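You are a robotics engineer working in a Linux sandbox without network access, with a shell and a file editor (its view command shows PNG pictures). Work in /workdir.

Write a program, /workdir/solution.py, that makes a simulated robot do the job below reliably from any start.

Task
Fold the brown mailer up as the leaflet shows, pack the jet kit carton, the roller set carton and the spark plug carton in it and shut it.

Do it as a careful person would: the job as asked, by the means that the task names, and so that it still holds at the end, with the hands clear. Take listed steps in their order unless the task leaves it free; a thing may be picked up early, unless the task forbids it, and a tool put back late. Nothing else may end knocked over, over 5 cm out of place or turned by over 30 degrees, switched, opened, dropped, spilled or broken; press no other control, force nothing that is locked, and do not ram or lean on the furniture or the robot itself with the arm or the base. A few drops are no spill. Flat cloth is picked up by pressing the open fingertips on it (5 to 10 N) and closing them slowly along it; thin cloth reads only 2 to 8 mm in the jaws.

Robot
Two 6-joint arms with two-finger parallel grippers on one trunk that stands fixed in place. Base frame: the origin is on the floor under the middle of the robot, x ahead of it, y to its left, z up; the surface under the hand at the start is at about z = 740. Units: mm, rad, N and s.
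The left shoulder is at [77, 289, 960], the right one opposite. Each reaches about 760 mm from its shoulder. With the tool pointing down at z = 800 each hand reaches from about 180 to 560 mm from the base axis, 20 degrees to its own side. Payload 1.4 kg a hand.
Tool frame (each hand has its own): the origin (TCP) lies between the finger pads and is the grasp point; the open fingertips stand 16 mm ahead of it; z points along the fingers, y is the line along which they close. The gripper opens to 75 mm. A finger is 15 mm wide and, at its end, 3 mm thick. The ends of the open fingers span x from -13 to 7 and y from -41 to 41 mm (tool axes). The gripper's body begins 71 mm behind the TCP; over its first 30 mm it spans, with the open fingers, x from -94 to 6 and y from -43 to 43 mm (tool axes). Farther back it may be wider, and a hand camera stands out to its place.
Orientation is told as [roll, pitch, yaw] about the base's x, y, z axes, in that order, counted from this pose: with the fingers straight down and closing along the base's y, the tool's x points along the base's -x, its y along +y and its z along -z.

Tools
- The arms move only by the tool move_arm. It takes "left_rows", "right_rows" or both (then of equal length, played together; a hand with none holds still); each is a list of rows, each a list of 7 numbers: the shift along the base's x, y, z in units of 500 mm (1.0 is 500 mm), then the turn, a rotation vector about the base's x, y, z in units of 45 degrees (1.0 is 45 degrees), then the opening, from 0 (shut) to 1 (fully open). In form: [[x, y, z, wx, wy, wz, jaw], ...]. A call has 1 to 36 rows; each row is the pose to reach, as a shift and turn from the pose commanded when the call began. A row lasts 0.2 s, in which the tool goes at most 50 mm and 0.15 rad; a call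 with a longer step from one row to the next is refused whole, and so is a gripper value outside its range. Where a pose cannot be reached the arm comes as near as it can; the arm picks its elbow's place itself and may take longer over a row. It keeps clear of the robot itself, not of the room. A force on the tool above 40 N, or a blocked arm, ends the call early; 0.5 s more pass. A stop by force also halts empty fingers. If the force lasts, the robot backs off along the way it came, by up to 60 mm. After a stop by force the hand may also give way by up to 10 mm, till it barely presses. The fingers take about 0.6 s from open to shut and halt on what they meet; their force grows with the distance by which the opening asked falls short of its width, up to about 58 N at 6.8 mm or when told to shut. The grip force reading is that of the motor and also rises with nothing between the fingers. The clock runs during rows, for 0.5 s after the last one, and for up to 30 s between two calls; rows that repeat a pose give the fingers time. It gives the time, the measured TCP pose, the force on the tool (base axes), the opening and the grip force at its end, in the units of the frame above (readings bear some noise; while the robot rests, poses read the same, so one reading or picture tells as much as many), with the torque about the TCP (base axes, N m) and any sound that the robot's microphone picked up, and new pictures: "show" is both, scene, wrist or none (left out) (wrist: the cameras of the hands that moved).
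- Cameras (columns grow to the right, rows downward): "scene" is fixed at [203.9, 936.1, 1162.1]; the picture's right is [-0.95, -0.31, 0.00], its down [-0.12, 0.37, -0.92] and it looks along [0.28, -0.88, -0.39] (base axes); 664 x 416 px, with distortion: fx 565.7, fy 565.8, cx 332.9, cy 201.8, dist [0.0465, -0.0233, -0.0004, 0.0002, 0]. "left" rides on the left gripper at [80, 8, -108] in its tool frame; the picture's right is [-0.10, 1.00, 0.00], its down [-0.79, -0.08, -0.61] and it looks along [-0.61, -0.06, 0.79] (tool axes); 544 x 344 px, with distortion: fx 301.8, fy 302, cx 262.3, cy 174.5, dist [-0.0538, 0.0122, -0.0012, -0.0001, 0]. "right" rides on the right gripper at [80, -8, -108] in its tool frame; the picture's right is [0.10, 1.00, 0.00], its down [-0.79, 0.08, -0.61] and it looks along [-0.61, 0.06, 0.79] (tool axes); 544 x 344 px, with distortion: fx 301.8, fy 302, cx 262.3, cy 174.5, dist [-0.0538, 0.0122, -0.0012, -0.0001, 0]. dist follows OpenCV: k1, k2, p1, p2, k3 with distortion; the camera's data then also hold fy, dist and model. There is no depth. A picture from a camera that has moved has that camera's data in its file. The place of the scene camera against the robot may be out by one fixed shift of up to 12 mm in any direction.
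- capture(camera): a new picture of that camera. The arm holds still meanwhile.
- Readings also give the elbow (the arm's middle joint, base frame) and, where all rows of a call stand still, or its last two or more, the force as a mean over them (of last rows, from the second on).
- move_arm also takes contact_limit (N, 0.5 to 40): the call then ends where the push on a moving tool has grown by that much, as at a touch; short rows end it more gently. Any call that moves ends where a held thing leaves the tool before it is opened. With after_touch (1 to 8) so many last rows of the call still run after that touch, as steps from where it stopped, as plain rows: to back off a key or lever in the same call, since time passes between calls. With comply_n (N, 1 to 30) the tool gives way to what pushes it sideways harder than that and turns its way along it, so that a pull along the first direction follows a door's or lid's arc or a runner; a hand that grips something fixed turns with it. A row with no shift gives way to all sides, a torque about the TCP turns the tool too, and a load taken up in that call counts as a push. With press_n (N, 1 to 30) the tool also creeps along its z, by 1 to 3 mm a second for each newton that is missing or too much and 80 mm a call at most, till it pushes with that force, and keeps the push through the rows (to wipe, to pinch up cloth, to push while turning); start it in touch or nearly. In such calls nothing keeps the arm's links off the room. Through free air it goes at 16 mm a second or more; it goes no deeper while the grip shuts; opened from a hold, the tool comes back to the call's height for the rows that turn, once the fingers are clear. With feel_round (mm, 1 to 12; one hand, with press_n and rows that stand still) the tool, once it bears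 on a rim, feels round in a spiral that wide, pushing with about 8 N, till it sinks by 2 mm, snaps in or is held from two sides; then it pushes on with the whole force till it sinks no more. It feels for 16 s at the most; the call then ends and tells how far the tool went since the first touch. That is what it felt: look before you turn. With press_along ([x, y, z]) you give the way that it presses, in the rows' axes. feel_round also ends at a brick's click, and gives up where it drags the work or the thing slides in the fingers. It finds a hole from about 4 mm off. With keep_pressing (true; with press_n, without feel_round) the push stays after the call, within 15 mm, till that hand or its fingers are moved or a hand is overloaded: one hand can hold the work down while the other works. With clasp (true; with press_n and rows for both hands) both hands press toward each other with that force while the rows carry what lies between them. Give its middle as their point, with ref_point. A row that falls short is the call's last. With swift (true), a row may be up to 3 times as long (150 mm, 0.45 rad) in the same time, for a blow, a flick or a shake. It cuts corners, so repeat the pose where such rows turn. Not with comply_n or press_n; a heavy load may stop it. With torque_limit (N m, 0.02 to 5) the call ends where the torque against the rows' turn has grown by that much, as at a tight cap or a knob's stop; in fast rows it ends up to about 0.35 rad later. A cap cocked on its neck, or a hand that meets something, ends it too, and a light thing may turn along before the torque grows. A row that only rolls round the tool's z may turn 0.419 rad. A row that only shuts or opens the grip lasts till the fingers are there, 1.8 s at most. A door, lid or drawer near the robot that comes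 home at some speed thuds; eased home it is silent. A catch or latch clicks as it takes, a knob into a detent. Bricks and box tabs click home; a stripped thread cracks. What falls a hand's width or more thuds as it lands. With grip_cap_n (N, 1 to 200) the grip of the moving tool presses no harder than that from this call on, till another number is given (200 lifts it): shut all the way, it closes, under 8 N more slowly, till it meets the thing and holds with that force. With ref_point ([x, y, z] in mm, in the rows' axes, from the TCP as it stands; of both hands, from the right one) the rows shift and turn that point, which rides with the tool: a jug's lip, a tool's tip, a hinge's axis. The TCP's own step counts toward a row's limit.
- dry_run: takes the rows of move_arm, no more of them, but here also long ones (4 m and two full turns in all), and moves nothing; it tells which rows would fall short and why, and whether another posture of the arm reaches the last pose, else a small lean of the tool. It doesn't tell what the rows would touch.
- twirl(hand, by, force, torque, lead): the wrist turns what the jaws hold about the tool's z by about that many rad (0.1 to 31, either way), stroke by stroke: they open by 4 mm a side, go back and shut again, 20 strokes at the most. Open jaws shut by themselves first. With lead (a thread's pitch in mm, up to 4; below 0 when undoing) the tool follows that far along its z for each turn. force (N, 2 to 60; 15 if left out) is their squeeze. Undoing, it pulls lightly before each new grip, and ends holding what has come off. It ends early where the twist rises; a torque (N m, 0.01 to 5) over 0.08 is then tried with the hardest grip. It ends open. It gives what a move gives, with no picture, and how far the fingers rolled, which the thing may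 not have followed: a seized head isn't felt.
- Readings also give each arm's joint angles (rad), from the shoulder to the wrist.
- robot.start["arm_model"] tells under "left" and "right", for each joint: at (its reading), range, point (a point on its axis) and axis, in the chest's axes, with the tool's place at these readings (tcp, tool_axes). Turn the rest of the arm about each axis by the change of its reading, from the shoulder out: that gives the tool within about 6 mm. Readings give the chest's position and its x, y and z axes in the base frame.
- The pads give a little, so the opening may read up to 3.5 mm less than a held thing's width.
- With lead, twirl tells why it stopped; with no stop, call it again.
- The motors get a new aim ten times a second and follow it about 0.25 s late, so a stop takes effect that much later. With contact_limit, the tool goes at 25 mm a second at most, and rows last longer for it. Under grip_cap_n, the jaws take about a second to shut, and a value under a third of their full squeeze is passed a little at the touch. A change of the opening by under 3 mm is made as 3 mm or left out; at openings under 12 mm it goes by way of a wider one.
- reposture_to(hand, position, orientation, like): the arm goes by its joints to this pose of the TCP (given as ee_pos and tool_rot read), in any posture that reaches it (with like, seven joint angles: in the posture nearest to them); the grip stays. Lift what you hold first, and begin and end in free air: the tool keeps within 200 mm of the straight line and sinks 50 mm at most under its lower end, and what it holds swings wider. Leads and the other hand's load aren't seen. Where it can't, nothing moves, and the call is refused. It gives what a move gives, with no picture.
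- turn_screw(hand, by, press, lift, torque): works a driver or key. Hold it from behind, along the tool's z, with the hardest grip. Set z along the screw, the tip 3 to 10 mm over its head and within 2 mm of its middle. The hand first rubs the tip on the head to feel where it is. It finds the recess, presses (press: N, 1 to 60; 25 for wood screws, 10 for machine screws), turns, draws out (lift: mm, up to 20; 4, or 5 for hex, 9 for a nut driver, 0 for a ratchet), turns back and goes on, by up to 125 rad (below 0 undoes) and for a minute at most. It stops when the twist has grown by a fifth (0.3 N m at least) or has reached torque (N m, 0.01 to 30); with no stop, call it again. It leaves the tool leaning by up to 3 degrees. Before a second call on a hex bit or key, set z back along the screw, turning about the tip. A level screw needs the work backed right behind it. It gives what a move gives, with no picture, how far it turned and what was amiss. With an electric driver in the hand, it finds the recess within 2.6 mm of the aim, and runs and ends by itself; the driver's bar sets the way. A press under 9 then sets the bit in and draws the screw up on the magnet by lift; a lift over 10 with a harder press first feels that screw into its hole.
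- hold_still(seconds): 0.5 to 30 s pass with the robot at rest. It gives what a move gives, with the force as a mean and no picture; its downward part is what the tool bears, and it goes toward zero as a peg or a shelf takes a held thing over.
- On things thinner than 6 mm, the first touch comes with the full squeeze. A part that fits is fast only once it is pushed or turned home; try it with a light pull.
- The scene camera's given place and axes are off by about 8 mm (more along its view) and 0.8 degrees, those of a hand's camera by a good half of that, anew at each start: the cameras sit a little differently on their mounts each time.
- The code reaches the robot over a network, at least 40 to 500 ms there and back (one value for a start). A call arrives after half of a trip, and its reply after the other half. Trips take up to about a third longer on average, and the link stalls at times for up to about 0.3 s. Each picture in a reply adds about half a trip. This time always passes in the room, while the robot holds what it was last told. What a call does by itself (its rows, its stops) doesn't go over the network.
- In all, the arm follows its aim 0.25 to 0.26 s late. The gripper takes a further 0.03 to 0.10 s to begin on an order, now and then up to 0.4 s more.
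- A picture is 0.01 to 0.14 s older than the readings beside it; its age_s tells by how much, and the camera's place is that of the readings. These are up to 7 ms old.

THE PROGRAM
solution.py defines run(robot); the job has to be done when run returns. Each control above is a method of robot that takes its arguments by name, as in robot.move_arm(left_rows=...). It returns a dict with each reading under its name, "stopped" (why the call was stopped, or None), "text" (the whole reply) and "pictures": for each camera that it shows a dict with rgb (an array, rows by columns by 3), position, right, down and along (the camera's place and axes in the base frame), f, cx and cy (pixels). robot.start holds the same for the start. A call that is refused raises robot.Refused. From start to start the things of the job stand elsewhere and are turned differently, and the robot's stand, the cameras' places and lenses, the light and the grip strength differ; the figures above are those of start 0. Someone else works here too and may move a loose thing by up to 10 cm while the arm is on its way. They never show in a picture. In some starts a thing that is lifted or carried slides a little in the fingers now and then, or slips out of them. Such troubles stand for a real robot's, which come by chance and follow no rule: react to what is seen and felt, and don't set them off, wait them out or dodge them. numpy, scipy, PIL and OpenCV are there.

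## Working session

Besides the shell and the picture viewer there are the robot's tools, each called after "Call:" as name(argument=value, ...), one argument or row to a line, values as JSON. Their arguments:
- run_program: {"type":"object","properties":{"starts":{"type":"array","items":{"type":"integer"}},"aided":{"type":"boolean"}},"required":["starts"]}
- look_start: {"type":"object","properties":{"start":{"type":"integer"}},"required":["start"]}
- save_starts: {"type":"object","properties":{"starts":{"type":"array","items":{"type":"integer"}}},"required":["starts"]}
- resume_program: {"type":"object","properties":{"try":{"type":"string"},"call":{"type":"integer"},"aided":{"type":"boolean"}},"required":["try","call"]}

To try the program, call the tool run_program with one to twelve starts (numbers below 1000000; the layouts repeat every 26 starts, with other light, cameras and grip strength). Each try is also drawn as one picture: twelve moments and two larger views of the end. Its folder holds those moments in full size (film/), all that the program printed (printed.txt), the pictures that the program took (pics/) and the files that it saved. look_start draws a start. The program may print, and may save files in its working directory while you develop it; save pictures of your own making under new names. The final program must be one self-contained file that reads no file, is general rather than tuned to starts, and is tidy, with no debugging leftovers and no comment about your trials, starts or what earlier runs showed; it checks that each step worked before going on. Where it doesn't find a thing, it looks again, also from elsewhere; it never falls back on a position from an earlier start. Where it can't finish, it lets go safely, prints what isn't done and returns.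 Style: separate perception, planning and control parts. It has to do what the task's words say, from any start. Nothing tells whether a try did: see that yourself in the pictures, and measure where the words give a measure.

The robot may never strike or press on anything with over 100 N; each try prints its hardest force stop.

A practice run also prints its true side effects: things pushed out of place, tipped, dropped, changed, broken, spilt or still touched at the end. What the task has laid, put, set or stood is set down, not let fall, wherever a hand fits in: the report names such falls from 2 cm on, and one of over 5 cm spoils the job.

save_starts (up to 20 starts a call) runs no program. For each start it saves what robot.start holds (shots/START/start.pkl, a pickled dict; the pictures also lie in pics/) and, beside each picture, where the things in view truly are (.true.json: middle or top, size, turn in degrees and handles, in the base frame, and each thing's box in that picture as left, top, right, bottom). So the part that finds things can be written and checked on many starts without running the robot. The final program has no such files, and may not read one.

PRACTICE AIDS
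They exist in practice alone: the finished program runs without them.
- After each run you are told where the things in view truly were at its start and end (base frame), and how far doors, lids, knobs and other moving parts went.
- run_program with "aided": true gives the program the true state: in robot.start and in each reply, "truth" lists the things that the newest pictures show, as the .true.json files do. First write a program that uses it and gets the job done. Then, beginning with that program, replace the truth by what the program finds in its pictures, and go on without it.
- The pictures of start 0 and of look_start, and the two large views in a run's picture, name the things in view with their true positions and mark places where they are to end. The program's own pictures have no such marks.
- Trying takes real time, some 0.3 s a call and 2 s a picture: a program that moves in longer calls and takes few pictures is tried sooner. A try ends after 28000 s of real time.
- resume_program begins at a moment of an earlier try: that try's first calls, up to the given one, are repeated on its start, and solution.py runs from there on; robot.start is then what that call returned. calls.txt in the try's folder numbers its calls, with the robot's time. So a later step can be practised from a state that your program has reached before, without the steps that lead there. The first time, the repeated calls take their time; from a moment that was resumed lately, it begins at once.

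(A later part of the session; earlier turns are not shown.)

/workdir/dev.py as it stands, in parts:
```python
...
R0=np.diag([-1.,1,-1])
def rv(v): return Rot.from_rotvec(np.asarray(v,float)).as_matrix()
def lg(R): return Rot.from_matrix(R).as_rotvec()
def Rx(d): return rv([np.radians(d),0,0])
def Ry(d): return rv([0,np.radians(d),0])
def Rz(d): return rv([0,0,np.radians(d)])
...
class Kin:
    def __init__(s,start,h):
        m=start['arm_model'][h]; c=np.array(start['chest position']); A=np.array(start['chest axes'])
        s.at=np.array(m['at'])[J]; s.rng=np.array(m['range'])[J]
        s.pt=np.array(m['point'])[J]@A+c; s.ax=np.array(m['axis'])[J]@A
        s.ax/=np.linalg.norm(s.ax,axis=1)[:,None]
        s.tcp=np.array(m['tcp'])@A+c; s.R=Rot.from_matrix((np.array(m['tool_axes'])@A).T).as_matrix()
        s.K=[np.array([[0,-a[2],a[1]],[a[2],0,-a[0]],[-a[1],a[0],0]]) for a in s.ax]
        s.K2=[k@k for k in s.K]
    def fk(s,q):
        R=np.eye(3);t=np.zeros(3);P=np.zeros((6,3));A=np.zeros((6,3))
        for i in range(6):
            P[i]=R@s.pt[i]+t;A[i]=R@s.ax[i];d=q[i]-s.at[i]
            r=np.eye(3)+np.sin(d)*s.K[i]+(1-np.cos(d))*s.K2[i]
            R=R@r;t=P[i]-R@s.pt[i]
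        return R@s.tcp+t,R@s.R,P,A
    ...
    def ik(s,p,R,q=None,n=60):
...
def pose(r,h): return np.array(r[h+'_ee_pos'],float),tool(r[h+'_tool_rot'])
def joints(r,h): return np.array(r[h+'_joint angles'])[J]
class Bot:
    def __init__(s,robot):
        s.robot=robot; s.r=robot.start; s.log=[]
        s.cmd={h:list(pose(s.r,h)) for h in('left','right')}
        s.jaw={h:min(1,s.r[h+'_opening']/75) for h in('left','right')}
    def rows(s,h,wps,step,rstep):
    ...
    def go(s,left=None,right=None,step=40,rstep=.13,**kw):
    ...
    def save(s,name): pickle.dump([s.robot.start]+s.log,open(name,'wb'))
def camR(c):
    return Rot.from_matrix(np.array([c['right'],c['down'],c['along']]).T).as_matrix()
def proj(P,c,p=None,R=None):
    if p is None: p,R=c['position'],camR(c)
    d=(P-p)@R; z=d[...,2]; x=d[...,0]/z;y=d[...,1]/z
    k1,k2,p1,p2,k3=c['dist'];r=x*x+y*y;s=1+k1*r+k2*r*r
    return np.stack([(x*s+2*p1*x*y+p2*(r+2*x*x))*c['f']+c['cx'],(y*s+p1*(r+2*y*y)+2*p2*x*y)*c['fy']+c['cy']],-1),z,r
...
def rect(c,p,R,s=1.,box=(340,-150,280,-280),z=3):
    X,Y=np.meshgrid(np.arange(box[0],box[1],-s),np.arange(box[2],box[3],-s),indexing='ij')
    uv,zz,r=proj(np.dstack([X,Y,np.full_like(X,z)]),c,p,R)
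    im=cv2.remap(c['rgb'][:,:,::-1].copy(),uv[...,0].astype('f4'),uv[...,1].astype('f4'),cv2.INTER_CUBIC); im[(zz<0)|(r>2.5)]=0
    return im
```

View /workdir/tmp/a.png

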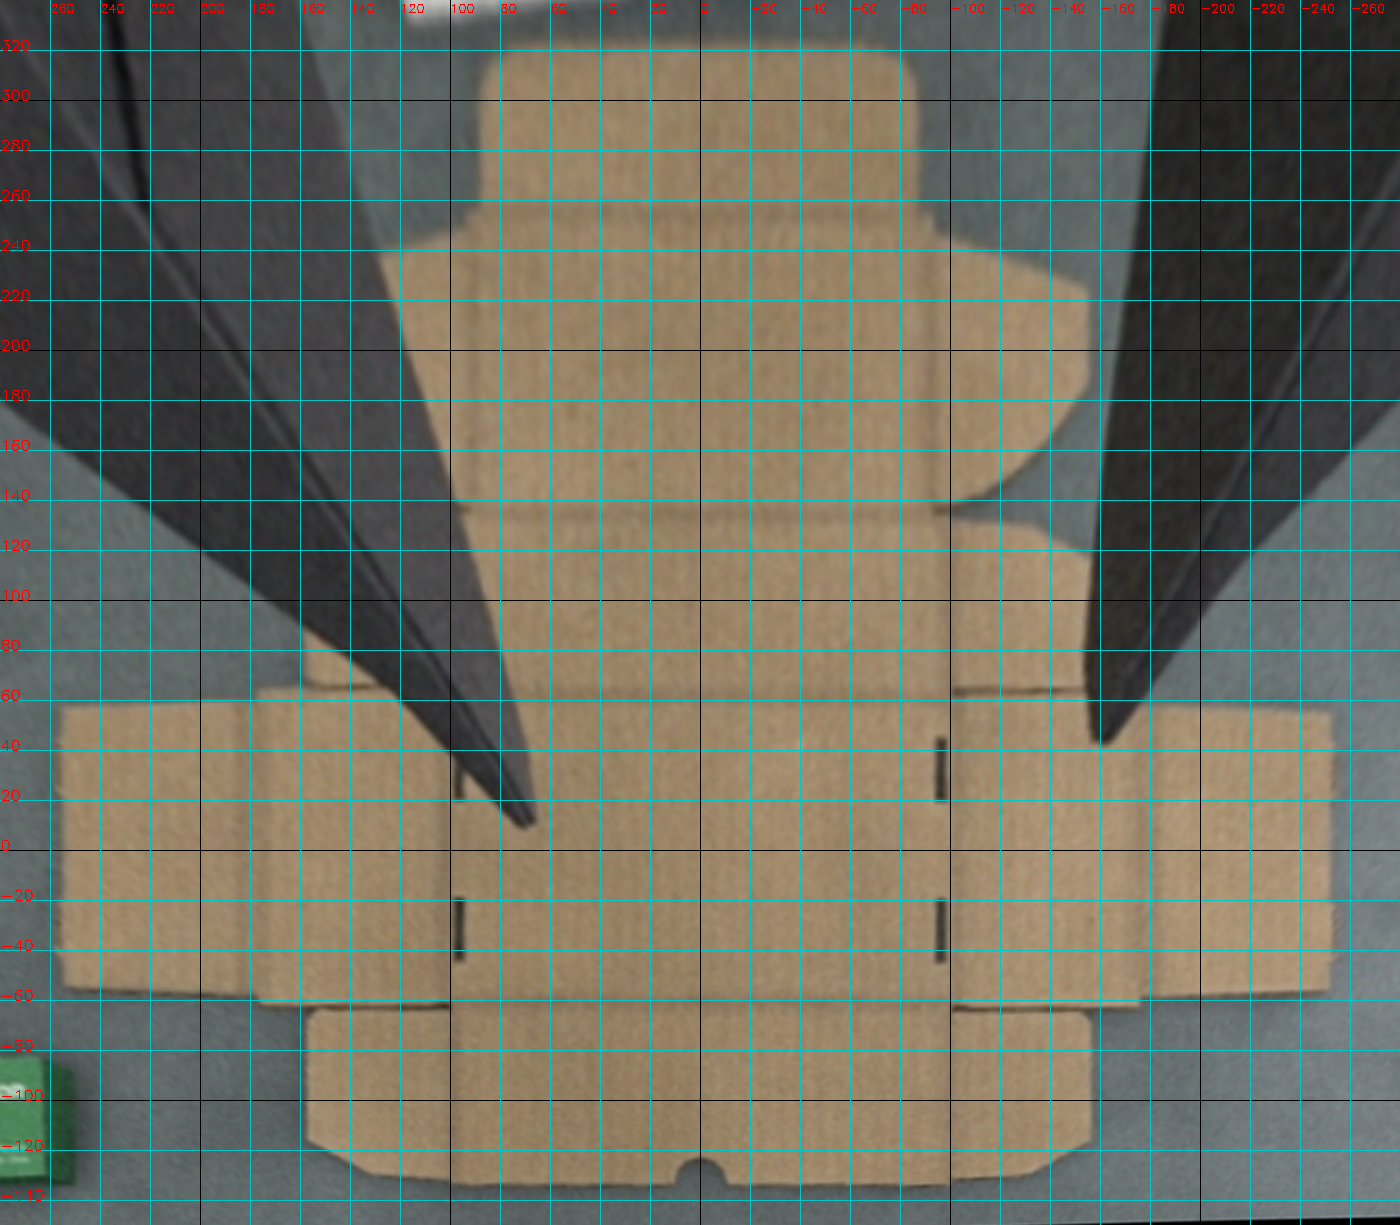

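```bash
cd /workdir && cat > vis.py <<'E'
from dev import *
from scipy.ndimage import map_coordinates
def arc(c,r,a0,a1,n): return [(c[0]+r*np.cos(a),c[1]+r*np.sin(a)) for a in np.radians(np.linspace(a0,a1,n))]
HALF=arc((-133.7,0),10.3,0,90,5)+[(-133.7,100),(-132,100),(-129.5,132),(-116,156),(-68,156),(-64.5,152),(-62.5,152),(-62.5,176.3),(-59,176.3),(-56,253),(-44,253),(-43,255.5),(-21,255.5),(-20,253),(20,253),(21,255.5),(43,255.5),(44,253),(56,253),(59,176.3),(62.5,176.3),(62.5,152),(64.5,152),(68,156),(116,156),(129.5,132),(132,100),(138,100),(143,116),(153,131),(168,145),(187,155),(224,155),(247,94),(254.2,92.3),(254.2,88),(302,87),(312,84),(319,77),(322,67),(322,0)]
def outline(H=None):
    H=np.array(HALF if H is None else H); return np.vstack([H,H[-2:0:-1]*[1,-1]])
SLOTS=[np.array([(a*32-12.5,b*96.5-2),(a*32-12.5,b*96.5+2),(a*32+12.5,b*96.5+2),(a*32+12.5,b*96.5-2)])[::-1] for a in(1,-1) for b in(1,-1)]
def samples(poly,step=4,margin=2):
    P=[];N=[];I=[]
    for i,(a,b) in enumerate(zip(poly,np.roll(poly,-1,0))):
        L=np.linalg.norm(b-a)
        if L<2*margin+1: continue
        t=(b-a)/L; s=np.linspace(margin,L-margin,max(2,int(L/step)))
        P+=list(a+s[:,None]*t);N+=[(-t[1],t[0])]*len(s);I+=[(i,x/L) for x in s]
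    return np.array(P),np.array(N),np.array(I)
def brown(c):
    im=c['rgb'].astype('f4'); return im[...,0]-im[...,2]
def brownmask(c):
    im=cv2.GaussianBlur(c['rgb'].astype('f4'),(0,0),1.2)+8
    return (im[...,0]/im[...,2]>1.28)&(im[...,0]/im[...,1]>1.07)
def coarse(c,s=4.):
    X,Y=np.meshgrid(np.arange(-200,1100,s),np.arange(-800,800,s),indexing='ij')
    uv,z,r=proj(np.dstack([X,Y,np.full_like(X,743)]),c)
    im=cv2.GaussianBlur(c['rgb'].astype('f4'),(0,0),1.2)
    m=brownmask(c); sc=np.where(m,1.,np.where(im.max(2)<75,0,-1.)).astype('f4')
    g=cv2.remap(sc,uv[...,0].astype('f4'),uv[...,1].astype('f4'),cv2.INTER_LINEAR); g[(z<0)|(r>2)]=0
    best=(-1e9,)
    n=int(360/s)
    for a in np.arange(-100,100,3):
        o=outline()@Rz(a)[:2,:2].T
        t=np.zeros((2*n+1,2*n+1),'u1'); cv2.fillPoly(t,[np.round(o[:,::-1]/s+n).astype('i4')],1)
        t=2*t.astype('f4')-cv2.dilate(t,np.ones((11,11)))
        res=cv2.matchTemplate(g,t,cv2.TM_CCORR); _,mx,_,loc=cv2.minMaxLoc(res)
        if mx>best[0]: best=(mx,-200+(loc[1]+n)*s,-800+(loc[0]+n)*s,a)
    return best
def edges(c,p,R,P,N,reach,F=None):
    F=cv2.GaussianBlur(brown(c),(0,0),.7) if F is None else F
    P3=np.c_[P,np.full(len(P),3.)]; T=np.c_[N[:,1],-N[:,0],0*N[:,0]]
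    uv,z,r=proj(P3,c,p,R); t=proj(P3+T,c,p,R)[0]-uv; n=np.c_[t[:,1],-t[:,0]]; n/=np.linalg.norm(n,axis=1)[:,None]
    o=proj(P3+np.c_[N,0*N[:,0]],c,p,R)[0]-uv; n*=np.sign((o*n).sum(1))[:,None]
    h,w=F.shape; ok=(z>20)&(r<2)&(uv[:,0]>4)&(uv[:,0]<w-5)&(uv[:,1]>4)&(uv[:,1]<h-5)
    s=np.arange(-reach-1.5,reach+1.51,.5); Q=uv[:,None]+s[None,:,None]*n[:,None]
    pr=map_coordinates(F,[Q[...,1],Q[...,0]],order=1,mode='nearest')
    g=pr[:,:-4]-pr[:,4:]; k=np.clip(g.argmax(1),1,g.shape[1]-2); i=np.arange(len(k))
    a,b,d=g[i,k-1],g[i,k],g[i,k+1]; off=s[k+2]+.5*np.clip(.5*(a-d)/np.minimum(a-2*b+d,-1e-3),-1,1)
    ok&=(b>12)&(b>=a)&(b>=d)
    E=uv+off[:,None]*n
    out=E+4*n; lum=map_coordinates(cv2.GaussianBlur(c['rgb'][...,1].astype('f4'),(0,0),1),[out[:,1],out[:,0]],order=1,mode='nearest')
    return ok,E,n,P3,lum,(b*np.linalg.norm(t,axis=1))
def fitcam(c,p,R,H=None,reaches=(25,18,12,8,5,3,2),prior=(30,.15)):
    P,N,I=samples(outline(H)); p0,Q0=p.copy(),R.copy(); F=cv2.GaussianBlur(brown(c),(0,0),.7)
    for reach in reaches:
        ok,E,n,P3,lum,_=edges(c,p,R,P,N,reach,F)
        if ok.sum()<20: return p,R,dict(n=0,rms=9)
        E,n,P3=E[ok],n[ok],P3[ok]
        f=lambda x:((proj(P3,c,p+x[:3],rv(x[3:])@R)[0]-E)*n).sum(1)
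        for it in range(4):
            e=f(np.zeros(6)); D=np.diag([1e-2]*3+[1e-4]*3); Jm=np.array([(f(d)-e)/d.sum() for d in D]).T
            sc=max(.35,reach/5); w=1/(1+(e/sc)**2)**2/sc**2/4
            W=np.diag([1/prior[0]**2]*3+[1/prior[1]**2]*3)
            A=Jm.T@(w[:,None]*Jm); x=-np.linalg.solve(A+W,Jm.T@(w*e)+W@np.r_[p-p0,lg(R@Q0.T)])
            p=p+x[:3];R=rv(x[3:])@R
    good=np.abs(e)<1
    return p,R,dict(n=int(good.sum()),tot=int(ok.sum()),rms=float(np.sqrt(np.mean(e[good]**2))),info=A,I=I[ok][good],E=E[good],nrm=n[good],P=P3[good],e=e[good])
def findcam(c,b=None):
    if b is None: b=coarse(c)[1:]
    B=Rz(b[2]); o=np.array([b[0],b[1],740])
    return fitcam(c,B.T@(c['position']-o),B.T@camR(c))
def draw(c,p,R,polys,k=2):
    im=cv2.resize(c['rgb'][:,:,::-1],None,fx=k,fy=k,interpolation=cv2.INTER_CUBIC)
    for o in polys:
        if o.shape[1]==2: o=np.c_[o,np.full(len(o),3.)]
        o=np.vstack([np.linspace(a,b,8) for a,b in zip(o,np.roll(o,-1,0))]); uv,z,r=proj(o,c,p,R); g=(z>10)&(r<2)
        uv=((uv+.5)*k-.5)*16
        for i in range(len(o)-1):
            if g[i] and g[i+1]: cv2.line(im,tuple(uv[i].astype(int)),tuple(uv[i+1].astype(int)),(0,0,255),1,cv2.LINE_AA,4)
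    return im
def truth(i):
    T={}
    for c in ['scene','left','right']:
        for t in json.load(open(f'/workdir/shots/{i}/pics/000_{c}.true.json'))['things']: T[t['name']]=t
    return T
import json
def blankpose(things):
    m=[t for t in things if t['name']=='brown mailer'][0]; c=np.array(m['centre'][:2]); a=m['yaw']+90
    num=0
    for t in things:
        if 'pivot' in t and ('outer' in t['name']): 
            d=np.array(t['pivot'][:2])-c; num+=(d[1]-1j*d[0])*(1 if 'left' in t['name'] else -1)
    if num: a=(a+np.degrees(np.angle(num)))/2
    return c[0],c[1],a
E
cat > tmp/t1.py <<'E'
import sys; sys.path.insert(0,'/workdir')
from vis import *
res=[]
for i in range(26):
    d=pickle.load(open(f'shots/{i}/start.pkl','rb')); b=blankpose(list(truth(i).values())); B=Rz(b[2]);o=np.array([b[0],b[1],740])
    for h in['left','right','scene']:
        c=d['pictures'][h]; p,R,f=findcam(c)
        if f['n']>150 and f['n']>.6*f['tot']:
            res.append((c,p,R,f,h))
        if i<9: print(i,h,f['n'],f.get('tot'),round(f['rms'],2),B@p+o-c['position'],np.degrees(lg(B@R@camR(c).T)))
pickle.dump(res,open('tmp/fits.pkl','wb')); print(len(res))
E
time python3 tmp/t1.py
```

```text
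0 left 333 340 0.33 [-10.33  -2.12 -10.49] [ 0.41 -4.21 -2.03]
0 right 307 309 0.33 [-10.58   2.59 -14.54] [ 0.79 -7.17  2.23]
0 scene 442 454 0.29 [ 13.   -17.14 -18.79] [-0.8  -0.12 -0.79]
1 left 289 294 0.33 [ 0.22 -8.8  -8.08] [ 1.   -1.49  3.59]
1 right 221 229 0.31 [ 3.15 -7.97 -1.72] [-0.19  0.79  4.74]
1 scene 416 461 0.25 [-5.89  9.94 -0.82] [0.27 0.36 0.65]
2 left 183 203 0.32 [-7.35 -5.81 -8.63] [ 1.13 -3.99 -2.32]
2 right 175 184 0.29 [ -2.32   9.57 -14.  ] [-3.02 -2.82  0.76]
2 scene 416 435 0.31 [12.8  -4.63 -6.5 ] [-0.53 -0.45 -0.18]
3 left 277 287 0.32 [ 1.76 -2.58 -7.47] [ 0.74 -0.46  0.78]
3 right 187 194 0.36 [-2.32 13.24  6.54] [-0.54  2.68 -4.88]
3 scene 459 466 0.29 [-5.01 -0.89  0.11] [ 1.15 -0.06 -0.09]
4 left 398 403 0.32 [-10.44  -2.86   0.12] [-1.15 -3.94  0.05]
4 right 30 48 0.35 [570.93  -1.52   7.59] [-0.04  0.19 92.24]
4 scene 448 459 0.3 [-1.57  5.86 -7.46] [0.71 0.19 0.14]
5 left 197 198 0.19 [6.95 0.65 2.71] [1.61 1.69 3.57]
5 right 278 292 0.28 [13.45  0.32  2.04] [2.56 3.82 3.08]
5 scene 448 449 0.29 [-15.77 -32.   -21.75] [-0.32  0.38 -0.45]
6 left 275 284 0.33 [ 2.7  -6.13 -6.48] [-0.94 -0.56  5.45]
6 right 250 262 0.38 [-7.23  3.65 -4.2 ] [ 0.04 -2.07  0.36]
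6 scene 409 418 0.3 [-10.63  -7.39  -2.89] [-0.52 -0.07 -0.08]
7 left 307 322 0.3 [-5.01 -6.54 -4.77] [0.05 0.62 1.51]
7 right 227 236 0.34 [  6.23   8.72 -15.43] [-0.46 -2.96 -3.15]
7 scene 409 420 0.29 [  5.32 -15.53  -6.85] [ 0.14 -0.11  0.37]
8 left 325 333 0.3 [ 0.38 -4.03 -3.  ] [ 0.86 -0.43 -1.53]
8 right 303 308 0.34 [ 7.08  2.8  -4.6 ] [-0.41  2.26 -0.99]
8 scene 453 463 0.29 [-14.24  -7.15 -11.52] [-0.96  0.29  0.58]
74
real	0m19.426s
user	0m18.979s
sys	0m0.595s
```

```bash
cd /workdir && cat > tmp/t2.py <<'E'
import sys; sys.path.insert(0,'/workdir')
from vis import *
res=pickle.load(open('tmp/fits.pkl','rb')); H=np.array(HALF); n=len(H)
res=[r for r in res if r[4]!='scene']
for it in range(5):
    A=np.zeros((2*n,2*n));bb=np.zeros(2*n); rms=[]; new=[]
    O=outline(H); idx=np.r_[np.arange(n),np.arange(n-2,0,-1)]; sg=np.r_[np.ones(n),-np.ones(n-2)]
    for c,p,R,f,h in res:
        p,R,f=fitcam(c,p,R,H,reaches=(3,2),prior=(100,1)); new.append((c,p,R,f,h)); rms.append(f['rms'])
        P=f['P']; g=lambda d:((proj(P+d,c,p,R)[0]-f['E'])*f['nrm']).sum(1)
        e=g(np.zeros(3)); gx=g(np.array([1.,0,0]))-e; gy=g(np.array([0,1.,0]))-e
        Jm=np.zeros((len(e),2*n)); i=f['I'][:,0].astype(int); t=f['I'][:,1]; r=np.arange(len(e))
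        for k,w in((i,1-t),((i+1)%len(O),t)):
            Jm[r,2*idx[k]]+=w*gx; Jm[r,2*idx[k]+1]+=w*gy*sg[k]
        ff=lambda x:((proj(P,c,p+x[:3],rv(x[3:])@R)[0]-f['E'])*f['nrm']).sum(1)
        D=np.diag([1e-2]*3+[1e-4]*3); Jc=np.array([(ff(d)-e)/d.sum() for d in D]).T
        Jm-=Jc@np.linalg.lstsq(Jc,Jm,rcond=None)[0]
        A+=Jm.T@Jm;bb+=Jm.T@e
    res=new
    W=np.ones(2*n)*3; W[[1,2*n-1]]=1e6; H0=np.array(HALF)
    for k,v in enumerate(HALF):
        if abs(v[0]+133.7)<.01 and v[1]>10: W[2*k]=1e5
        if abs(v[1]-176.3)<.01: W[2*k+1]=1e3
    H=H-np.linalg.solve(A+np.diag(W),bb+W*(H-H0).ravel()).reshape(-1,2); print(np.mean(rms))
print([tuple(map(float,np.round(h,1))) for h in H])
# mosaic
S=[];M=[]
for c,p,R,f,h in res:
    im=rect(c,p,R,.5).astype('f4'); S.append(im)
S=np.array(S); m=S[...,1]>85; W=m[...,None]*1.
mo=(S*W).sum(0)/np.maximum(W.sum(0),1)
g=mo[...,2]
v=280-.5*np.arange(g.shape[1]);u=340-.5*np.arange(g.shape[0])
from scipy.ndimage import gaussian_filter1d as gf
from scipy.signal import find_peaks
pr=g[(np.abs(u)<12)].mean(0); print(v[find_peaks(-gf(pr,2),prominence=2)[0]])
pr=g[:,(np.abs(v)<60)&(np.abs(v)>20)].mean(1); print(u[find_peaks(-gf(pr,2),prominence=2)[0]])
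pr=g[(np.abs(np.abs(u)-32)<8)].mean(0); print(v[find_peaks(-gf(pr,2),prominence=8)[0]])
pr=g[:,np.abs(np.abs(v)-96.5)<1].mean(1); print(u[find_peaks(np.abs(np.gradient(gf(pr,2))),height=1.5)[0]])
E
time python3 tmp/t2.py
```

```text
0.3190076975873428
0.18924582484727437
0.17650024090475327
0.1764157863852712
0.17645120476481146
[(-123.4, 0.0), (-124.2, 3.9), (-126.4, 7.3), (-129.8, 9.5), (-133.7, 10.3), (-133.7, 100.0), (-131.9, 100.0), (-129.4, 131.8), (-115.7, 156.8), (-68.0, 156.8), (-64.7, 151.9), (-62.2, 152.0), (-62.9, 176.3), (-58.8, 176.3), (-55.6, 253.0), (-44.0, 253.2), (-43.0, 255.3), (-21.0, 255.2), (-20.0, 253.1), (20.0, 253.1), (21.0, 255.2), (43.0, 255.3), (44.0, 253.4), (56.1, 252.8), (59.2, 176.3), (63.3, 176.3), (62.8, 152.0), (65.3, 151.4), (68.9, 156.8), (116.5, 156.9), (130.4, 131.9), (132.3, 100.0), (137.8, 100.1), (143.4, 115.4), (154.3, 129.7), (169.3, 143.3), (187.1, 155.5), (224.8, 155.5), (247.0, 94.0), (254.0, 91.7), (254.2, 87.7), (301.6, 87.2), (311.4, 83.1), (318.0, 76.3), (320.8, 66.9), (320.9, 0.0)]
[ 258.   221.   198.   182.   174.5  164.5  156.5  149.5  141.5  134.   126.5  118.5  102.    87.    79.5   72.    64.    56.5   48.5   41.5   33.5   26.    18.5   11.     3.    -4.5  -12.5  -20.
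  -35.   -42.5  -50.5  -58.   -65.5  -73.   -81.   -88.  -103.  -117.  -124.5 -132.  -140.  -147.5 -155.5 -163.  -176.5 -182.  -198.  -205.5 -213.  -220.5 -228.5 -236.  -243.5 -256.5]
[ 253.5  198.   133.5   61.5  -61.  -137. ]
[ 181.5   96.5  -96.  -182.5]
[ 245.5  138.5  134.    58.5   45.5   44.    41.5   39.    37.    35.    31.5   28.5   22.    19.5  -19.   -27.5  -34.5  -37.   -39.   -45.  -133.5]
real	0m8.924s
user	0m8.599s
sys	0m3.010s
```

```bash
cd /workdir && python3 - <<'E'
import re
s=open('vis.py').read()
new='HALF=arc((-133.7,0),10.3,0,90,5)+[(-133.7,100),(-132,100),(-129.8,131.8),(-116,156.8),(-68.4,156.8),(-65,151.7),(-62.5,152),(-63,176.3),(-59,176.3),(-55.9,253),(-44,253.2),(-43,255.3),(-21,255.3),(-20,253.1),(20,253.1),(21,255.3),(43,255.3),(44,253.2),(55.9,253),(59,176.3),(63,176.3),(62.5,152),(65,151.7),(68.4,156.8),(116,156.8),(129.8,131.8),(132,100),(137.5,100),(143.1,115.4),(154,129.7),(169,143.3),(186.8,155.5),(224.5,155.5),(246.7,94),(254,92),(254,87.7),(301.3,87.2),(311.1,83.1),(317.7,76.3),(320.5,66.9),(320.5,0)]\n'
s=re.sub(r'HALF=.*\n',lambda m:new,s,count=1); open('vis.py','w').write(s)
E
cat >> dev.py <<'E'
def jpath(k,q0,q1,step=.1):
    n=max(1,int(np.ceil(np.abs(q1-q0).max()/step)))
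    return [k.fk(q0+(q1-q0)*i/n)[:2] for i in range(1,n+1)]
def margin(k,q): return np.minimum(q-k.rng[:,0],k.rng[:,1]-q).min()
SH={'left':np.array([60,300,960.]),'right':np.array([60,-300,960.])}
E
cat > solution.py <<'E'
import sys; sys.path.insert(0,'/workdir')
from vis import *
def run(robot):
    b=Bot(robot); rng=np.random.default_rng(1)
    K={h:Kin(robot.start,h) for h in SH}
    bp=blankpose(robot.start['truth']); C=np.array([bp[0],bp[1],743])
    def jgo(h,q,**kw):
        q0=K[h].ik(*b.cmd[h],joints(b.r,h))[0]
        b.go(**{h:jpath(K[h],q0,q)},**kw)
        if 'reach' in b.r['text']: print(b.r['text'][-200:])
    park={h:K[h].ik(np.array([280,s*430,980.]),Rz(s*30)@R0)[0] for h,s in(('left',1),('right',-1))}
    for h in SH: jgo(h,park[h])
    for h in SH:
        n=0
        while n<22:
            p=C+[rng.uniform(-120,120),rng.uniform(-150,150),rng.uniform(60,200)]
            d=p-SH[h]; az=np.degrees(np.arctan2(d[1],d[0]))
            R=Rz(az)@Ry(rng.uniform(-35,25))@Rx(rng.uniform(-35,35))@Rz(rng.uniform(-90,90))@R0
            q,e=K[h].ik(p,R)
            if e>1 or margin(K[h],q)<.15 or q[2]<.6: continue
            cam=p+R@[80,0,-108]; al=R@[-.45,0,.89]
            if al[2]>-.7 or cam[2]<900 or cam[0]<190: continue
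            hit=cam+al*(743-cam[2])/al[2]
            if np.linalg.norm(hit-C)>110: continue
            q0=joints(b.r,h)
            if min(P[0][2] for P in jpath(K[h],q0,q))<795: continue
            jgo(h,q,show='wrist'); n+=1
        jgo(h,park[h])
    b.save('log.pkl')
E
```

```text
(no output)
```

Call:
run_program(
  starts=[6,3],
  aided=true,
)

```text
start 6: the program ran to its end; ended at 180 s after 48 calls; force stops 0; side effects: none; picture: runs/004_start6/film.png
truly, at the start (base frame, mm): brown mailer middle [373.0, 85.0, 741.0], turned -98.0 degrees; jet kit carton middle [424.0, 412.0, 748.0], turned 46.0 degrees; brown mailer inside top [377.0, 85.0, 743.0], turned -98.0 degrees; roller set carton middle [499.0, -298.0, 749.0], turned 95.0 degrees; spark plug carton middle [353.0, -313.0, 750.0], turned 102.0 degrees; brown mailer right inner wall middle [344.0, -132.0, 741.0], turned to 0.0 degrees (shut 90.0, open 0.0); brown mailer front wall middle [276.0, 98.0, 741.0], turned to 0.0 degrees (shut 90.0, open 0.0); brown mailer right wall top middle [349.0, -93.0, 741.0], turned to 0.0 degrees (shut 90.0, open 0.0); brown mailer right outer wall middle [355.0, -53.0, 741.0], turned to 0.0 degrees (shut 90.0, open 0.0); brown mailer right front ear middle [260.0, -28.0, 741.0], turned to -0.0 degrees (shut 90.0, open 0.0); brown mailer left front ear middle [295.0, 225.0, 741.0], turned to -0.0 degrees (shut 90.0, open 0.0); brown mailer left outer wall middle [392.0, 224.0, 741.0], turned to 0.0 degrees (shut 90.0, open 0.0); brown mailer right back ear middle [452.0, -54.0, 741.0], turned to 0.0 degrees (shut 90.0, open 0.0); brown mailer back wall middle [471.0, 72.0, 741.0], turned to -0.0 degrees (shut 90.0, open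 0.0); brown mailer left wall top middle [397.0, 264.0, 741.0], turned to 0.0 degrees (shut 90.0, open 0.0); brown mailer left back ear middle [486.0, 199.0, 741.0], turned to 0.0 degrees (shut 90.0, open 0.0)
truly, at the end (base frame, mm): brown mailer middle [373.0, 85.0, 741.0], turned -98.0 degrees; jet kit carton middle [424.0, 412.0, 748.0], turned 46.0 degrees; brown mailer inside top [377.0, 85.0, 743.0], turned -98.0 degrees; roller set carton middle [499.0, -298.0, 749.0], turned 95.0 degrees; spark plug carton middle [353.0, -313.0, 750.0], turned 102.0 degrees; brown mailer left inner wall middle [403.0, 302.0, 741.0], turned to 0.0 degrees (shut 90.0, open 0.0); brown mailer left wall top middle [397.0, 264.0, 741.0], turned to 0.0 degrees (shut 90.0, open 0.0); brown mailer left front ear middle [295.0, 225.0, 741.0], turned to -0.0 degrees (shut 90.0, open 0.0); brown mailer left outer wall middle [392.0, 224.0, 741.0], turned to 0.0 degrees (shut 90.0, open 0.0); brown mailer right inner wall middle [344.0, -132.0, 741.0], turned to 0.0 degrees (shut 90.0, open 0.0); brown mailer left back ear middle [486.0, 199.0, 741.0], turned to 0.0 degrees (shut 90.0, open 0.0); brown mailer front wall middle [276.0, 98.0, 741.0], turned to 0.0 degrees (shut 90.0, open 0.0); brown mailer right wall top middle [349.0, -93.0, 741.0], turned to 0.0 degrees (shut 90.0, open 0.0); brown mailer right outer wall middle [355.0, -53.0, 741.0], turned to 0.0 degrees (shut 90.0, open 0.0)
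truly, parts that move: brown mailer right inner wall turns from 90 (shut) to 0 (open) degrees: 0 at the start, 0 to 0 on the way, 0 at the end; brown mailer front wall turns from 90 (shut) to 0 (open) degrees: 0 at the start, 0 to 0 on the way, 0 at the end; brown mailer right wall top turns from 90 (shut) to 0 (open) degrees: 0 at the start, 0 to 0 on the way, 0 at the end; brown mailer right outer wall turns from 90 (shut) to 0 (open) degrees: 0 at the start, 0 to 0 on the way, 0 at the end; brown mailer right front ear turns from 90 (shut) to 0 (open) degrees: -0 at the start, -0 to -0 on the way, -0 at the end; brown mailer left front ear turns from 90 (shut) to 0 (open) degrees: -0 at the start, -0 to -0 on the way, -0 at the end; brown mailer left outer wall turns from 90 (shut) to 0 (open) degrees: 0 at the start, 0 to 0 on the way, 0 at the end; brown mailer right back ear turns from 90 (shut) to 0 (open) degrees: 0 at the start, 0 to 0 on the way, 0 at the end
's body; short by 3.0 mm and 0.017 rad)
right joints allow a turn about the tool's z of: [3.316, 0.0]
chest position: [0.1, -0.1, 960.0]
chest axes: [[1.0, 0.0, 0.0], [0.0, 1.0, 0.0], [0.0, 0.0, 1.0]]

start 3: the program ran to its end; ended at 151 s after 48 calls; force stops 0; side effects: none; picture: runs/004_start3/film.png
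truly, at the start (base frame, mm): brown mailer middle [340.0, -64.0, 741.0], turned -94.0 degrees; jet kit carton middle [442.0, 251.0, 748.0], turned 175.0 degrees; brown mailer inside top [344.0, -65.0, 743.0], turned -94.0 degrees; roller set carton middle [390.0, -433.0, 749.0], turned 145.0 degrees; spark plug carton middle [246.0, -427.0, 750.0], turned -69.0 degrees; brown mailer right inner wall middle [327.0, -283.0, 741.0], turned to 0.0 degrees (shut 90.0, open 0.0); brown mailer left front ear middle [252.0, 69.0, 741.0], turned to -0.0 degrees (shut 90.0, open 0.0); brown mailer right wall top middle [329.0, -244.0, 741.0], turned to 0.0 degrees (shut 90.0, open 0.0); brown mailer front wall middle [243.0, -58.0, 741.0], turned to 0.0 degrees (shut 90.0, open 0.0); brown mailer left outer wall middle [349.0, 75.0, 741.0], turned to 0.0 degrees (shut 90.0, open 0.0); brown mailer right outer wall middle [331.0, -204.0, 741.0], turned to 0.0 degrees (shut 90.0, open 0.0); brown mailer left wall top middle [351.0, 115.0, 741.0], turned to 0.0 degrees (shut 90.0, open 0.0); brown mailer right front ear middle [236.0, -186.0, 741.0], turned to -0.0 degrees (shut 90.0, open 0.0); brown mailer right back ear middle [429.0, -198.0, 741.0], turned to 0.0 degrees (shut 90.0, open 0.0); brown mailer left inner wall middle [354.0, 154.0, 741.0], turned to 0.0 degrees (shut 90.0, open 0.0); brown mailer left back ear middle [445.0, 57.0, 741.0], turned to 0.0 degrees (shut 90.0, open 0.0)
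truly, at the end (base frame, mm): brown mailer middle [340.0, -64.0, 741.0], turned -94.0 degrees; jet kit carton middle [442.0, 251.0, 748.0], turned 175.0 degrees; brown mailer inside top [344.0, -65.0, 743.0], turned -94.0 degrees; roller set carton middle [390.0, -433.0, 749.0], turned 145.0 degrees; spark plug carton middle [246.0, -427.0, 750.0], turned -69.0 degrees; brown mailer right inner wall middle [327.0, -283.0, 741.0], turned to 0.0 degrees (shut 90.0, open 0.0); brown mailer right wall top middle [329.0, -244.0, 741.0], turned to 0.0 degrees (shut 90.0, open 0.0); brown mailer right outer wall middle [331.0, -204.0, 741.0], turned to 0.0 degrees (shut 90.0, open 0.0); brown mailer right front ear middle [236.0, -186.0, 741.0], turned to -0.0 degrees (shut 90.0, open 0.0); brown mailer right back ear middle [429.0, -198.0, 741.0], turned to 0.0 degrees (shut 90.0, open 0.0); brown mailer left inner wall middle [354.0, 154.0, 741.0], turned to 0.0 degrees (shut 90.0, open 0.0); brown mailer right lid wing middle [527.0, -196.0, 741.0], turned to 0.0 degrees (shut 90.0, open 0.0); brown mailer left wall top middle [351.0, 115.0, 741.0], turned to 0.0 degrees (shut 90.0, open 0.0); brown mailer front wall middle [243.0, -58.0, 741.0], turned to 0.0 degrees (shut 90.0, open 0.0); brown mailer back wall middle [438.0, -70.0, 741.0], turned to -0.0 degrees (shut 90.0, open 0.0); brown mailer left outer wall middle [349.0, 75.0, 741.0], turned to 0.0 degrees (shut 90.0, open 0.0)
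truly, parts that move: brown mailer right inner wall turns from 90 (shut) to 0 (open) degrees: 0 at the start, 0 to 0 on the way, 0 at the end; brown mailer left front ear turns from 90 (shut) to 0 (open) degrees: -0 at the start, -0 to -0 on the way, -0 at the end; brown mailer right wall top turns from 90 (shut) to 0 (open) degrees: 0 at the start, 0 to 0 on the way, 0 at the end; brown mailer front wall turns from 90 (shut) to 0 (open) degrees: 0 at the start, 0 to 0 on the way, 0 at the end; brown mailer left outer wall turns from 90 (shut) to 0 (open) degrees: 0 at the start, 0 to 0 on the way, 0 at the end; brown mailer right outer wall turns from 90 (shut) to 0 (open) degrees: 0 at the start, 0 to 0 on the way, 0 at the end; brown mailer left wall top turns from 90 (shut) to 0 (open) degrees: 0 at the start, 0 to 0 on the way, 0 at the end; brown mailer right front ear turns from 90 (shut) to 0 (open) degrees: -0 at the start, -0 to -0 on the way, -0 at the end

right_elbow: [100.1, -324.0, 1223.0]
left joints allow a turn about the tool's z of: [1.047, -3.142]
chest position: [0.1, -0.0, 960.0]
chest axes: [[1.0, 0.0, 0.0], [0.0, 1.0, 0.0], [0.0, 0.0, 1.0]]
s body; short by 11.0 mm and 0.105 rad)
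right joints allow a turn about the tool's z of: [3.316, 0.0]
chest position: [0.1, -0.0, 960.0]
chest axes: [[1.0, 0.0, 0.0], [0.0, 1.0, 0.0], [0.0, 0.0, 1.0]]
```

```bash
cd /workdir; cat > tmp/t3.py <<'E'
import sys; sys.path.insert(0,'/workdir')
from vis import *
out={}
for run in sys.argv[1:]:
    L=pickle.load(open(f'runs/{run}/log.pkl','rb')); b=blankpose(L[0]['truth']); B=Rz(b[2]);o=np.array([b[0],b[1],740])
    D={'left':[],'right':[],'start':{k:v for k,v in L[0].items() if k!='pictures'},'b':b}
    prev=L[0]
    for r in L[1:]:
        for h,c in r.get('pictures',{}).items():
            p,R,f=findcam(c,b)
            if f['n']<100 or f['n']<.8*f['tot']: print('bad',h,f['n'],f.get('tot')); continue
            D[h].append(dict(q=joints(r,h),q0=joints(prev,h),pose=pose(r,h),cam=(c['position'],camR(c)),p=p,R=R,info=f['info'],F=r[h+'_ft_force'],cmd=r['cmd'][h]))
        prev=r
    out[run]=D
pickle.dump(out,open('tmp/cal.pkl','wb'))
E
python3 tmp/t3.py 004_start6 004_start3; cat > tmp/t4.py <<'E'
import sys; sys.path.insert(0,'/workdir')
from vis import *
from scipy.optimize import least_squares
out=pickle.load(open('tmp/cal.pkl','rb'))
def grav(k,q):
    p,R,P,A=k.fk(q)
    # lumped masses
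    pts=[(1,(P[1]+P[2])/2,1.5),(2,(P[2]+P[3])/2,1.0),(3,(P[3]+P[4])/2,.45),(4,P[5],.4),(5,p+R@[-35,0,-85],.6)]
    return np.array([sum(m*9.81*np.dot(A[j],np.cross(c-P[j],[0,0,-1]))/1000 for l,c,m in pts if l>=j) for j in range(6)])
for run,D in out.items():
  b=D['b']
  for h in SH:
    k=Kin(D['start'],h); d=D[h]
    for s in d:
        p,R=s['pose']; s['m']=(R.T@(s['cam'][0]-p),R.T@s['cam'][1]); s['g']=grav(k,s['q']); s['dir']=np.sign(s['q']-s['q0'])
    mp=np.mean([s['m'][0] for s in d],0); mR=Rot.from_matrix([s['m'][1] for s in d]).mean().as_matrix()
    for name,use in [('off',[1,0,0,0]),('off+g',[1,1,0,0]),('off+g+sign',[1,1,1,0]),('off+g+sign+dir',[1,1,1,1])]:
        def f(x,raw=False):
            B=Rz(b[2]+x[0]); o=np.array([b[0]+x[1],b[1]+x[2],740+x[3]]); r=[];E=[]
            for s in d:
                dq=np.radians(x[10:16]+use[1]*x[16:22]*s['g']+use[2]*x[22:28]*np.tanh(s['g']/.05)+use[3]*x[28:34]*s['dir'])
                p,R,_,_=k.fk(s['q']+dq); cp=p+R@(mp+x[4:7]); cR=R@rv(np.radians(x[7:10]))@mR
                e=np.r_[B.T@(cp-o)-s['p'],lg(B.T@cR@s['R'].T)]
                C=np.linalg.inv(s['info'])*4+np.diag([.5**2]*3+[.003**2]*3)
                r+=list(np.linalg.cholesky(np.linalg.inv(C)).T@e)
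                tip=np.array([0,0,16.])-(mp+x[4:7]); E.append(np.r_[e[:3]+np.cross(e[3:],B.T@R@tip),np.degrees(e[3:])])
            if raw: return np.array(E)
            return np.r_[r,x/np.r_[.3,.5,.5,.3,[4]*3,[.6]*3,[4]*6,[1]*6,[1]*6,[1]*6]]
        x=least_squares(f,np.zeros(34)).x; E=f(x,True)
        print(run,h,len(d),name,'rms',E.std(0))
        if name!='off': print('    cam',x[4:10],'off',x[10:16],'g',x[16:22]); 
        if use[3]: print('    sg',x[22:28],'dir',x[28:34])
E
python3 tmp/t4.py
```

```text
bad left 56 57
bad left 77 77
bad left 90 92
bad right 91 91
bad left 85 85
bad left 99 99
bad left 98 98
bad left 95 96
bad left 99 99
bad right 38 41
bad right 60 63
bad right 46 54
bad right 76 87
bad right 27 52
bad right 64 65
bad right 79 89
004_start6 left 19 off rms [0.87 0.6  0.84 0.17 0.15 0.21]
004_start6 left 19 off+g rms [0.63 0.67 0.73 0.17 0.16 0.2 ]
    cam [-6.96  1.69  3.26  0.07  0.33 -0.22] off [-0.48 -1.64  1.75 -1.79 -0.52  5.02] g [0.   0.06 0.02 0.59 0.52 0.62]
004_start6 left 19 off+g+sign rms [0.6  0.65 0.73 0.17 0.14 0.16]
    cam [-6.84  1.79  3.29  0.06  0.3  -0.22] off [-0.47 -1.46  1.66 -1.69 -0.53  5.  ] g [ 0.    0.06 -0.    0.19  0.2   0.02]
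004_start6 left 19 off+g+sign+dir rms [0.56 0.58 0.76 0.17 0.13 0.11]
    cam [-6.88  1.98  2.63  0.05  0.25 -0.23] off [-0.44 -0.95  1.91 -1.78 -0.53  4.95] g [ 0.    0.01 -0.07  0.17  0.24  0.  ]
    sg [ 0.   -0.06  0.12  0.16  0.    0.22] dir [-0.08 -0.01 -0.09 -0.02 -0.05 -0.08]
004_start6 right 21 off rms [1.12 0.99 0.83 0.16 0.16 0.19]
004_start6 right 21 off+g rms [0.97 1.01 0.67 0.14 0.13 0.18]
    cam [ 2.34  0.03  0.26 -0.33 -0.2  -0.03] off [ 0.55 -1.03  0.97 -1.46  0.92 -0.94] g [-0.    0.06 -0.04  0.45  0.65  0.41]
004_start6 right 21 off+g+sign rms [0.91 0.98 0.66 0.15 0.11 0.18]
    cam [ 2.37  0.07  0.33 -0.32 -0.19 -0.03] off [ 0.54 -1.01  0.98 -1.47  0.91 -0.94] g [ 0.    0.07 -0.05  0.34 -0.01  0.  ]
004_start6 right 21 off+g+sign+dir rms [0.82 0.82 0.6  0.13 0.11 0.13]
    cam [ 2.    0.23 -0.94 -0.3  -0.24 -0.04] off [ 0.51 -0.64  0.52 -1.58  0.92 -0.88] g [ 0.    0.05  0.05  0.13  0.27 -0.01]
    sg [-0.   -0.04  0.03  0.1   0.06 -0.1 ] dir [-0.14 -0.   -0.02 -0.01 -0.06 -0.04]
004_start3 left 17 off rms [0.88 0.72 0.85 0.2  0.15 0.17]
004_start3 left 17 off+g rms [0.68 0.72 0.82 0.15 0.11 0.17]
    cam [-2.4  -0.8   2.16  0.17  0.19  0.01] off [-0.06 -0.24 -0.18 -0.62  0.61  0.79] g [0.   0.04 0.2  0.42 0.56 0.18]
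004_start3 left 17 off+g+sign rms [0.58 0.7  0.82 0.15 0.11 0.16]
    cam [-2.32 -0.75  2.22  0.17  0.18  0.01] off [-0.05 -0.2   0.   -0.58  0.63  0.81] g [ 0.    0.04  0.15  0.14 -0.11  0.02]
004_start3 left 17 off+g+sign+dir rms [0.55 0.65 0.7  0.15 0.11 0.14]
    cam [-2.57 -0.61  1.97  0.15  0.17  0.01] off [-0.07 -0.08  0.28 -0.71  0.6   0.73] g [ 0.    0.02  0.11  0.41  0.09 -0.  ]
    sg [ 0.   -0.01  0.02  0.08  0.11 -0.2 ] dir [-0.07 -0.06 -0.15 -0.05 -0.04 -0.09]
004_start3 right 15 off rms [1.78 1.7  1.25 0.23 0.26 0.2 ]
004_start3 right 15 off+g rms [1.38 1.57 1.14 0.26 0.23 0.21]
    cam [ 5.38  2.07  1.59 -0.16 -0.1  -0.  ] off [-1.44  1.42 -1.57  3.76  0.85  4.95] g [ 0.   -0.08  0.07  0.8   0.02 -0.01]
004_start3 right 15 off+g+sign rms [1.31 1.44 1.12 0.25 0.26 0.21]
    cam [ 5.4   2.12  2.   -0.18 -0.08 -0.01] off [-1.44  1.25 -1.75  3.9   0.81  4.9 ] g [-0.   -0.07  0.1   0.17 -1.05  0.01]
004_start3 right 15 off+g+sign+dir rms [0.97 1.25 1.03 0.22 0.25 0.2 ]
    cam [ 5.22  2.41  0.02 -0.21 -0.14 -0.02] off [-1.51  1.69 -2.45  3.51  0.85  4.79] g [-0.   -0.1   0.3  -0.18 -1.55  0.  ]
    sg [ 0.    0.11 -0.15  0.31  0.42 -0.32] dir [-0.24 -0.01 -0.06  0.07  0.05 -0.12]
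```

```bash
cd /workdir
cat > cal.py <<'E'
from vis import *
from scipy.optimize import least_squares
def solve(start,D,b):
    K={h:Kin(start,h) for h in SH}; M={}
    for h in SH:
        p,R=pose(start,h); c=start['pictures'][h]
        ms=[(s['pose'][1].T@(s['cam'][0]-s['pose'][0]),s['pose'][1].T@s['cam'][1]) for s in D[h]]
        M[h]=(np.mean([m[0] for m in ms],0),Rot.from_matrix([m[1] for m in ms]).mean().as_matrix())
        for s in D[h]: s['L']=np.linalg.cholesky(np.linalg.inv(np.linalg.inv(s['info'])*4+np.diag([.7**2]*3+[.003**2]*3))).T
    def f(x):
        B=Rz(b[2]+x[0]); o=np.array([b[0]+x[1],b[1]+x[2],740+x[3]]); r=[]
        for h,y in zip(SH,(x[4:16],x[16:28])):
            for s in D[h]:
                p,R,_,_=K[h].fk(s['q']+np.radians(y[6:])); cp=p+R@(M[h][0]+y[:3]); cR=R@rv(np.radians(y[3:6]))@M[h][1]
                r+=list(s['L']@np.r_[B.T@(cp-o)-s['p'],lg(B.T@cR@s['R'].T)])
        return np.r_[r,x/np.r_[.3,.5,.5,.3,([4]*3+[.5]*3+[1.5]*3+[3]*3)*2]]
    x=least_squares(f,np.zeros(28)).x
    return {h:dict(off=np.radians(y[6:]),cp=M[h][0]+y[:3],cR=rv(np.radians(y[3:6]))@M[h][1]) for h,y in zip(SH,(x[4:16],x[16:28]))}
class TBot(Bot):
    """poses are true fingertip poses"""
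    TIP=np.array([0,0,16.])
    def __init__(s,robot,n):
        super().__init__(robot)
        s.C,st=pickle.load(open(f'/workdir/tmp/cal{n}.pkl','rb')); s.K={h:Kin(st,h) for h in SH}
        s.q={h:joints(s.r,h) for h in SH}; s.goal={h:s.true(h) for h in SH}
        s.T={}; s.see()
    def see(s):
        for t in s.r.get('truth',[]): s.T[t['name'].replace('brown mailer ','')]=t
        if 'truth' in s.r and any(t['name']=='brown mailer' for t in s.r['truth']):
            b=blankpose(s.r['truth']); s.b=b; s.B=Rz(b[2]); s.o=np.array([b[0],b[1],740])
    def ang(s,tag=''):
        print(tag,np.round(s.b,1),s.T['brown mailer']['centre'][2],s.T['brown mailer']['tilt'],' '.join(f"{''.join(w[0] for w in t['name'].split()[2:])}={t['now']:.0f}" for t in s.r.get('truth',[]) if 'now' in t and abs(t['now'])>.6))
    def true(s,h,r=None):
        p,R,_,_=s.K[h].fk(joints(r or s.r,h)+s.C[h]['off']); return p+R@s.TIP,R
    def cam(s,h,r=None):
        p,R,_,_=s.K[h].fk(joints(r or s.r,h)+s.C[h]['off']); return p+R@s.C[h]['cp'],R@s.C[h]['cR']
    def W(s,p): return s.o+s.B@np.array(p,float)
    def loc(s,p): return s.B.T@(p-s.o)
    def conv(s,h,wps,step,rstep):
        out=[]; p,R=s.goal[h]; q=s.q[h]+s.C[h]['off']; j=s.jaw[h]; k=s.K[h]
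        for w in wps:
            P=np.array(w[0],float) if w[0] is not None else p; Q=w[1] if len(w)>1 and w[1] is not None else R; j=w[2] if len(w)>2 else j
            d=lg(Q@R.T); n=max(1,int(np.ceil(max(np.linalg.norm(P-p)/step,np.linalg.norm(d)/rstep))))
            for i in range(1,n+1):
                r=rv(d*i/n)@R; q,e=k.ik(p+(P-p)*i/n-r@s.TIP,r,q)
                qq=np.clip(q-s.C[h]['off'],k.rng[:,0]+.02,k.rng[:,1]-.02)
                if e>3 or np.abs(qq-q+s.C[h]['off']).max()>.01: print('IK!',h,P,round(e,1),q)
                out.append((*k.fk(qq)[:2],j))
            p,R=P,Q
        s.goal[h]=(p,R); s.q[h]=qq
        return out
    def mv(s,left=None,right=None,step=35,rstep=.12,**kw):
        a={h:s.conv(h,w,step,rstep) for h,w in(('left',left),('right',right)) if w}
        s.go(**a,step=49,rstep=.149,**kw); s.see()
        for l in s.r['text'].split('\n'):
            if not l.startswith(('left_','right_','chest','time','left joints','right joints')): print('  >',l[:200])
        if s.r['stopped'] or 'press_n' in kw or 'out of reach' in s.r['text']:
            for h in a: s.q[h]=joints(s.r,h); s.goal[h]=s.true(h); s.cmd[h]=list(pose(s.r,h))
        return s.r
    def fine(s,h,n=2,w=(1,1,1),**kw):
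        """remove the servo's standing error; shifts the command bookkeeping"""
        for _ in range(n):
            p,R=s.true(h); e=(s.goal[h][0]-p)*w; d=lg(s.goal[h][1]@R.T)
            if np.linalg.norm(e)<.8: break
            c=s.cmd[h]; s.cmd[h]=[c[0]-e,rv(-d)@c[1]]; s.go(**{h:[(c[0],c[1])]},**kw)
    def show(s,h,tag=''):
        p,R=s.true(h); print(f"{tag} {h[0]}",s.loc(p),'err',s.B.T@(p-s.goal[h][0]),'F',s.B.T@s.r[h+'_ft_force'],'o',s.r[h+'_opening'])
if __name__=='__main__':
    for run,D in pickle.load(open('tmp/cal.pkl','rb')).items():
        C=solve(D['start'],D,D['b']); print(C); pickle.dump((C,D['start']),open(f"tmp/cal{run.split('start')[1]}.pkl",'wb'))
        for h in SH: print(np.array([np.r_[s['pose'][0]-s['cmd'][0],np.degrees(lg(s['pose'][1]@s['cmd'][1].T))] for s in D[h]])[:7].round(1).tolist())
E
python3 cal.py | grep -v array | grep '^\[\['
cat > solution.py <<'E'
import sys; sys.path.insert(0,'/workdir')
from cal import *
def run(robot):
    b=TBot(robot,6)
    h='right'; P=np.array([330,-215,740.])
    def touch(R,tag,jaw=0):
        b.mv(right=[(P+[0,0,25],R,jaw)]); b.fine(h,1)
        b.mv(right=[(P+[0,0,-6],R),(None,)],step=8); p,Q=b.true(h)
        print(tag,'n',Q.T@[0,0,-1],'h %.1f'%(p[2]-740),'F',b.r['right_ft_force'])
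        b.mv(right=[(P+[0,0,25],R)])
    touch(R0,'0')
    for a in(-35,-20,-10,10,20): touch(Ry(a)@R0,f'pitch{a}')
    for a in(-60,-45,-30,-15,15,30,45): touch(Rx(a)@R0,f'roll{a}')
    touch(R0,'open',1)
    # photos of the left gripper
    b.mv(left=[([400,60,900],Rz(-90)@R0,1)],right=[([380,-120,900],Rz(90)@Ry(-30)@R0,1)],show='both')
    b.mv(left=[(None,None,0),(None,),(None,)],right=[(None,)],show='both')
    b.mv(left=[(None,R0,0)],right=[(None,)],show='both')
    b.mv(left=[(None,Rz(45)@R0,1)],right=[(None,)],show='both')
    b.save('log.pkl')
E
```

```text
Traceback (most recent call last):
  File "/workdir/cal.py", line 70, in <module>
    C=solve(D['start'],D,D['b']); print(C); pickle.dump((C,D['start']),open(f"tmp/cal{run.split('start')[1]}.pkl",'wb'))
  File "/workdir/cal.py", line 6, in solve
    p,R=pose(start,h); c=start['pictures'][h]
                         ~~~~~^^^^^^^^^^^^
KeyError: 'pictures'
```

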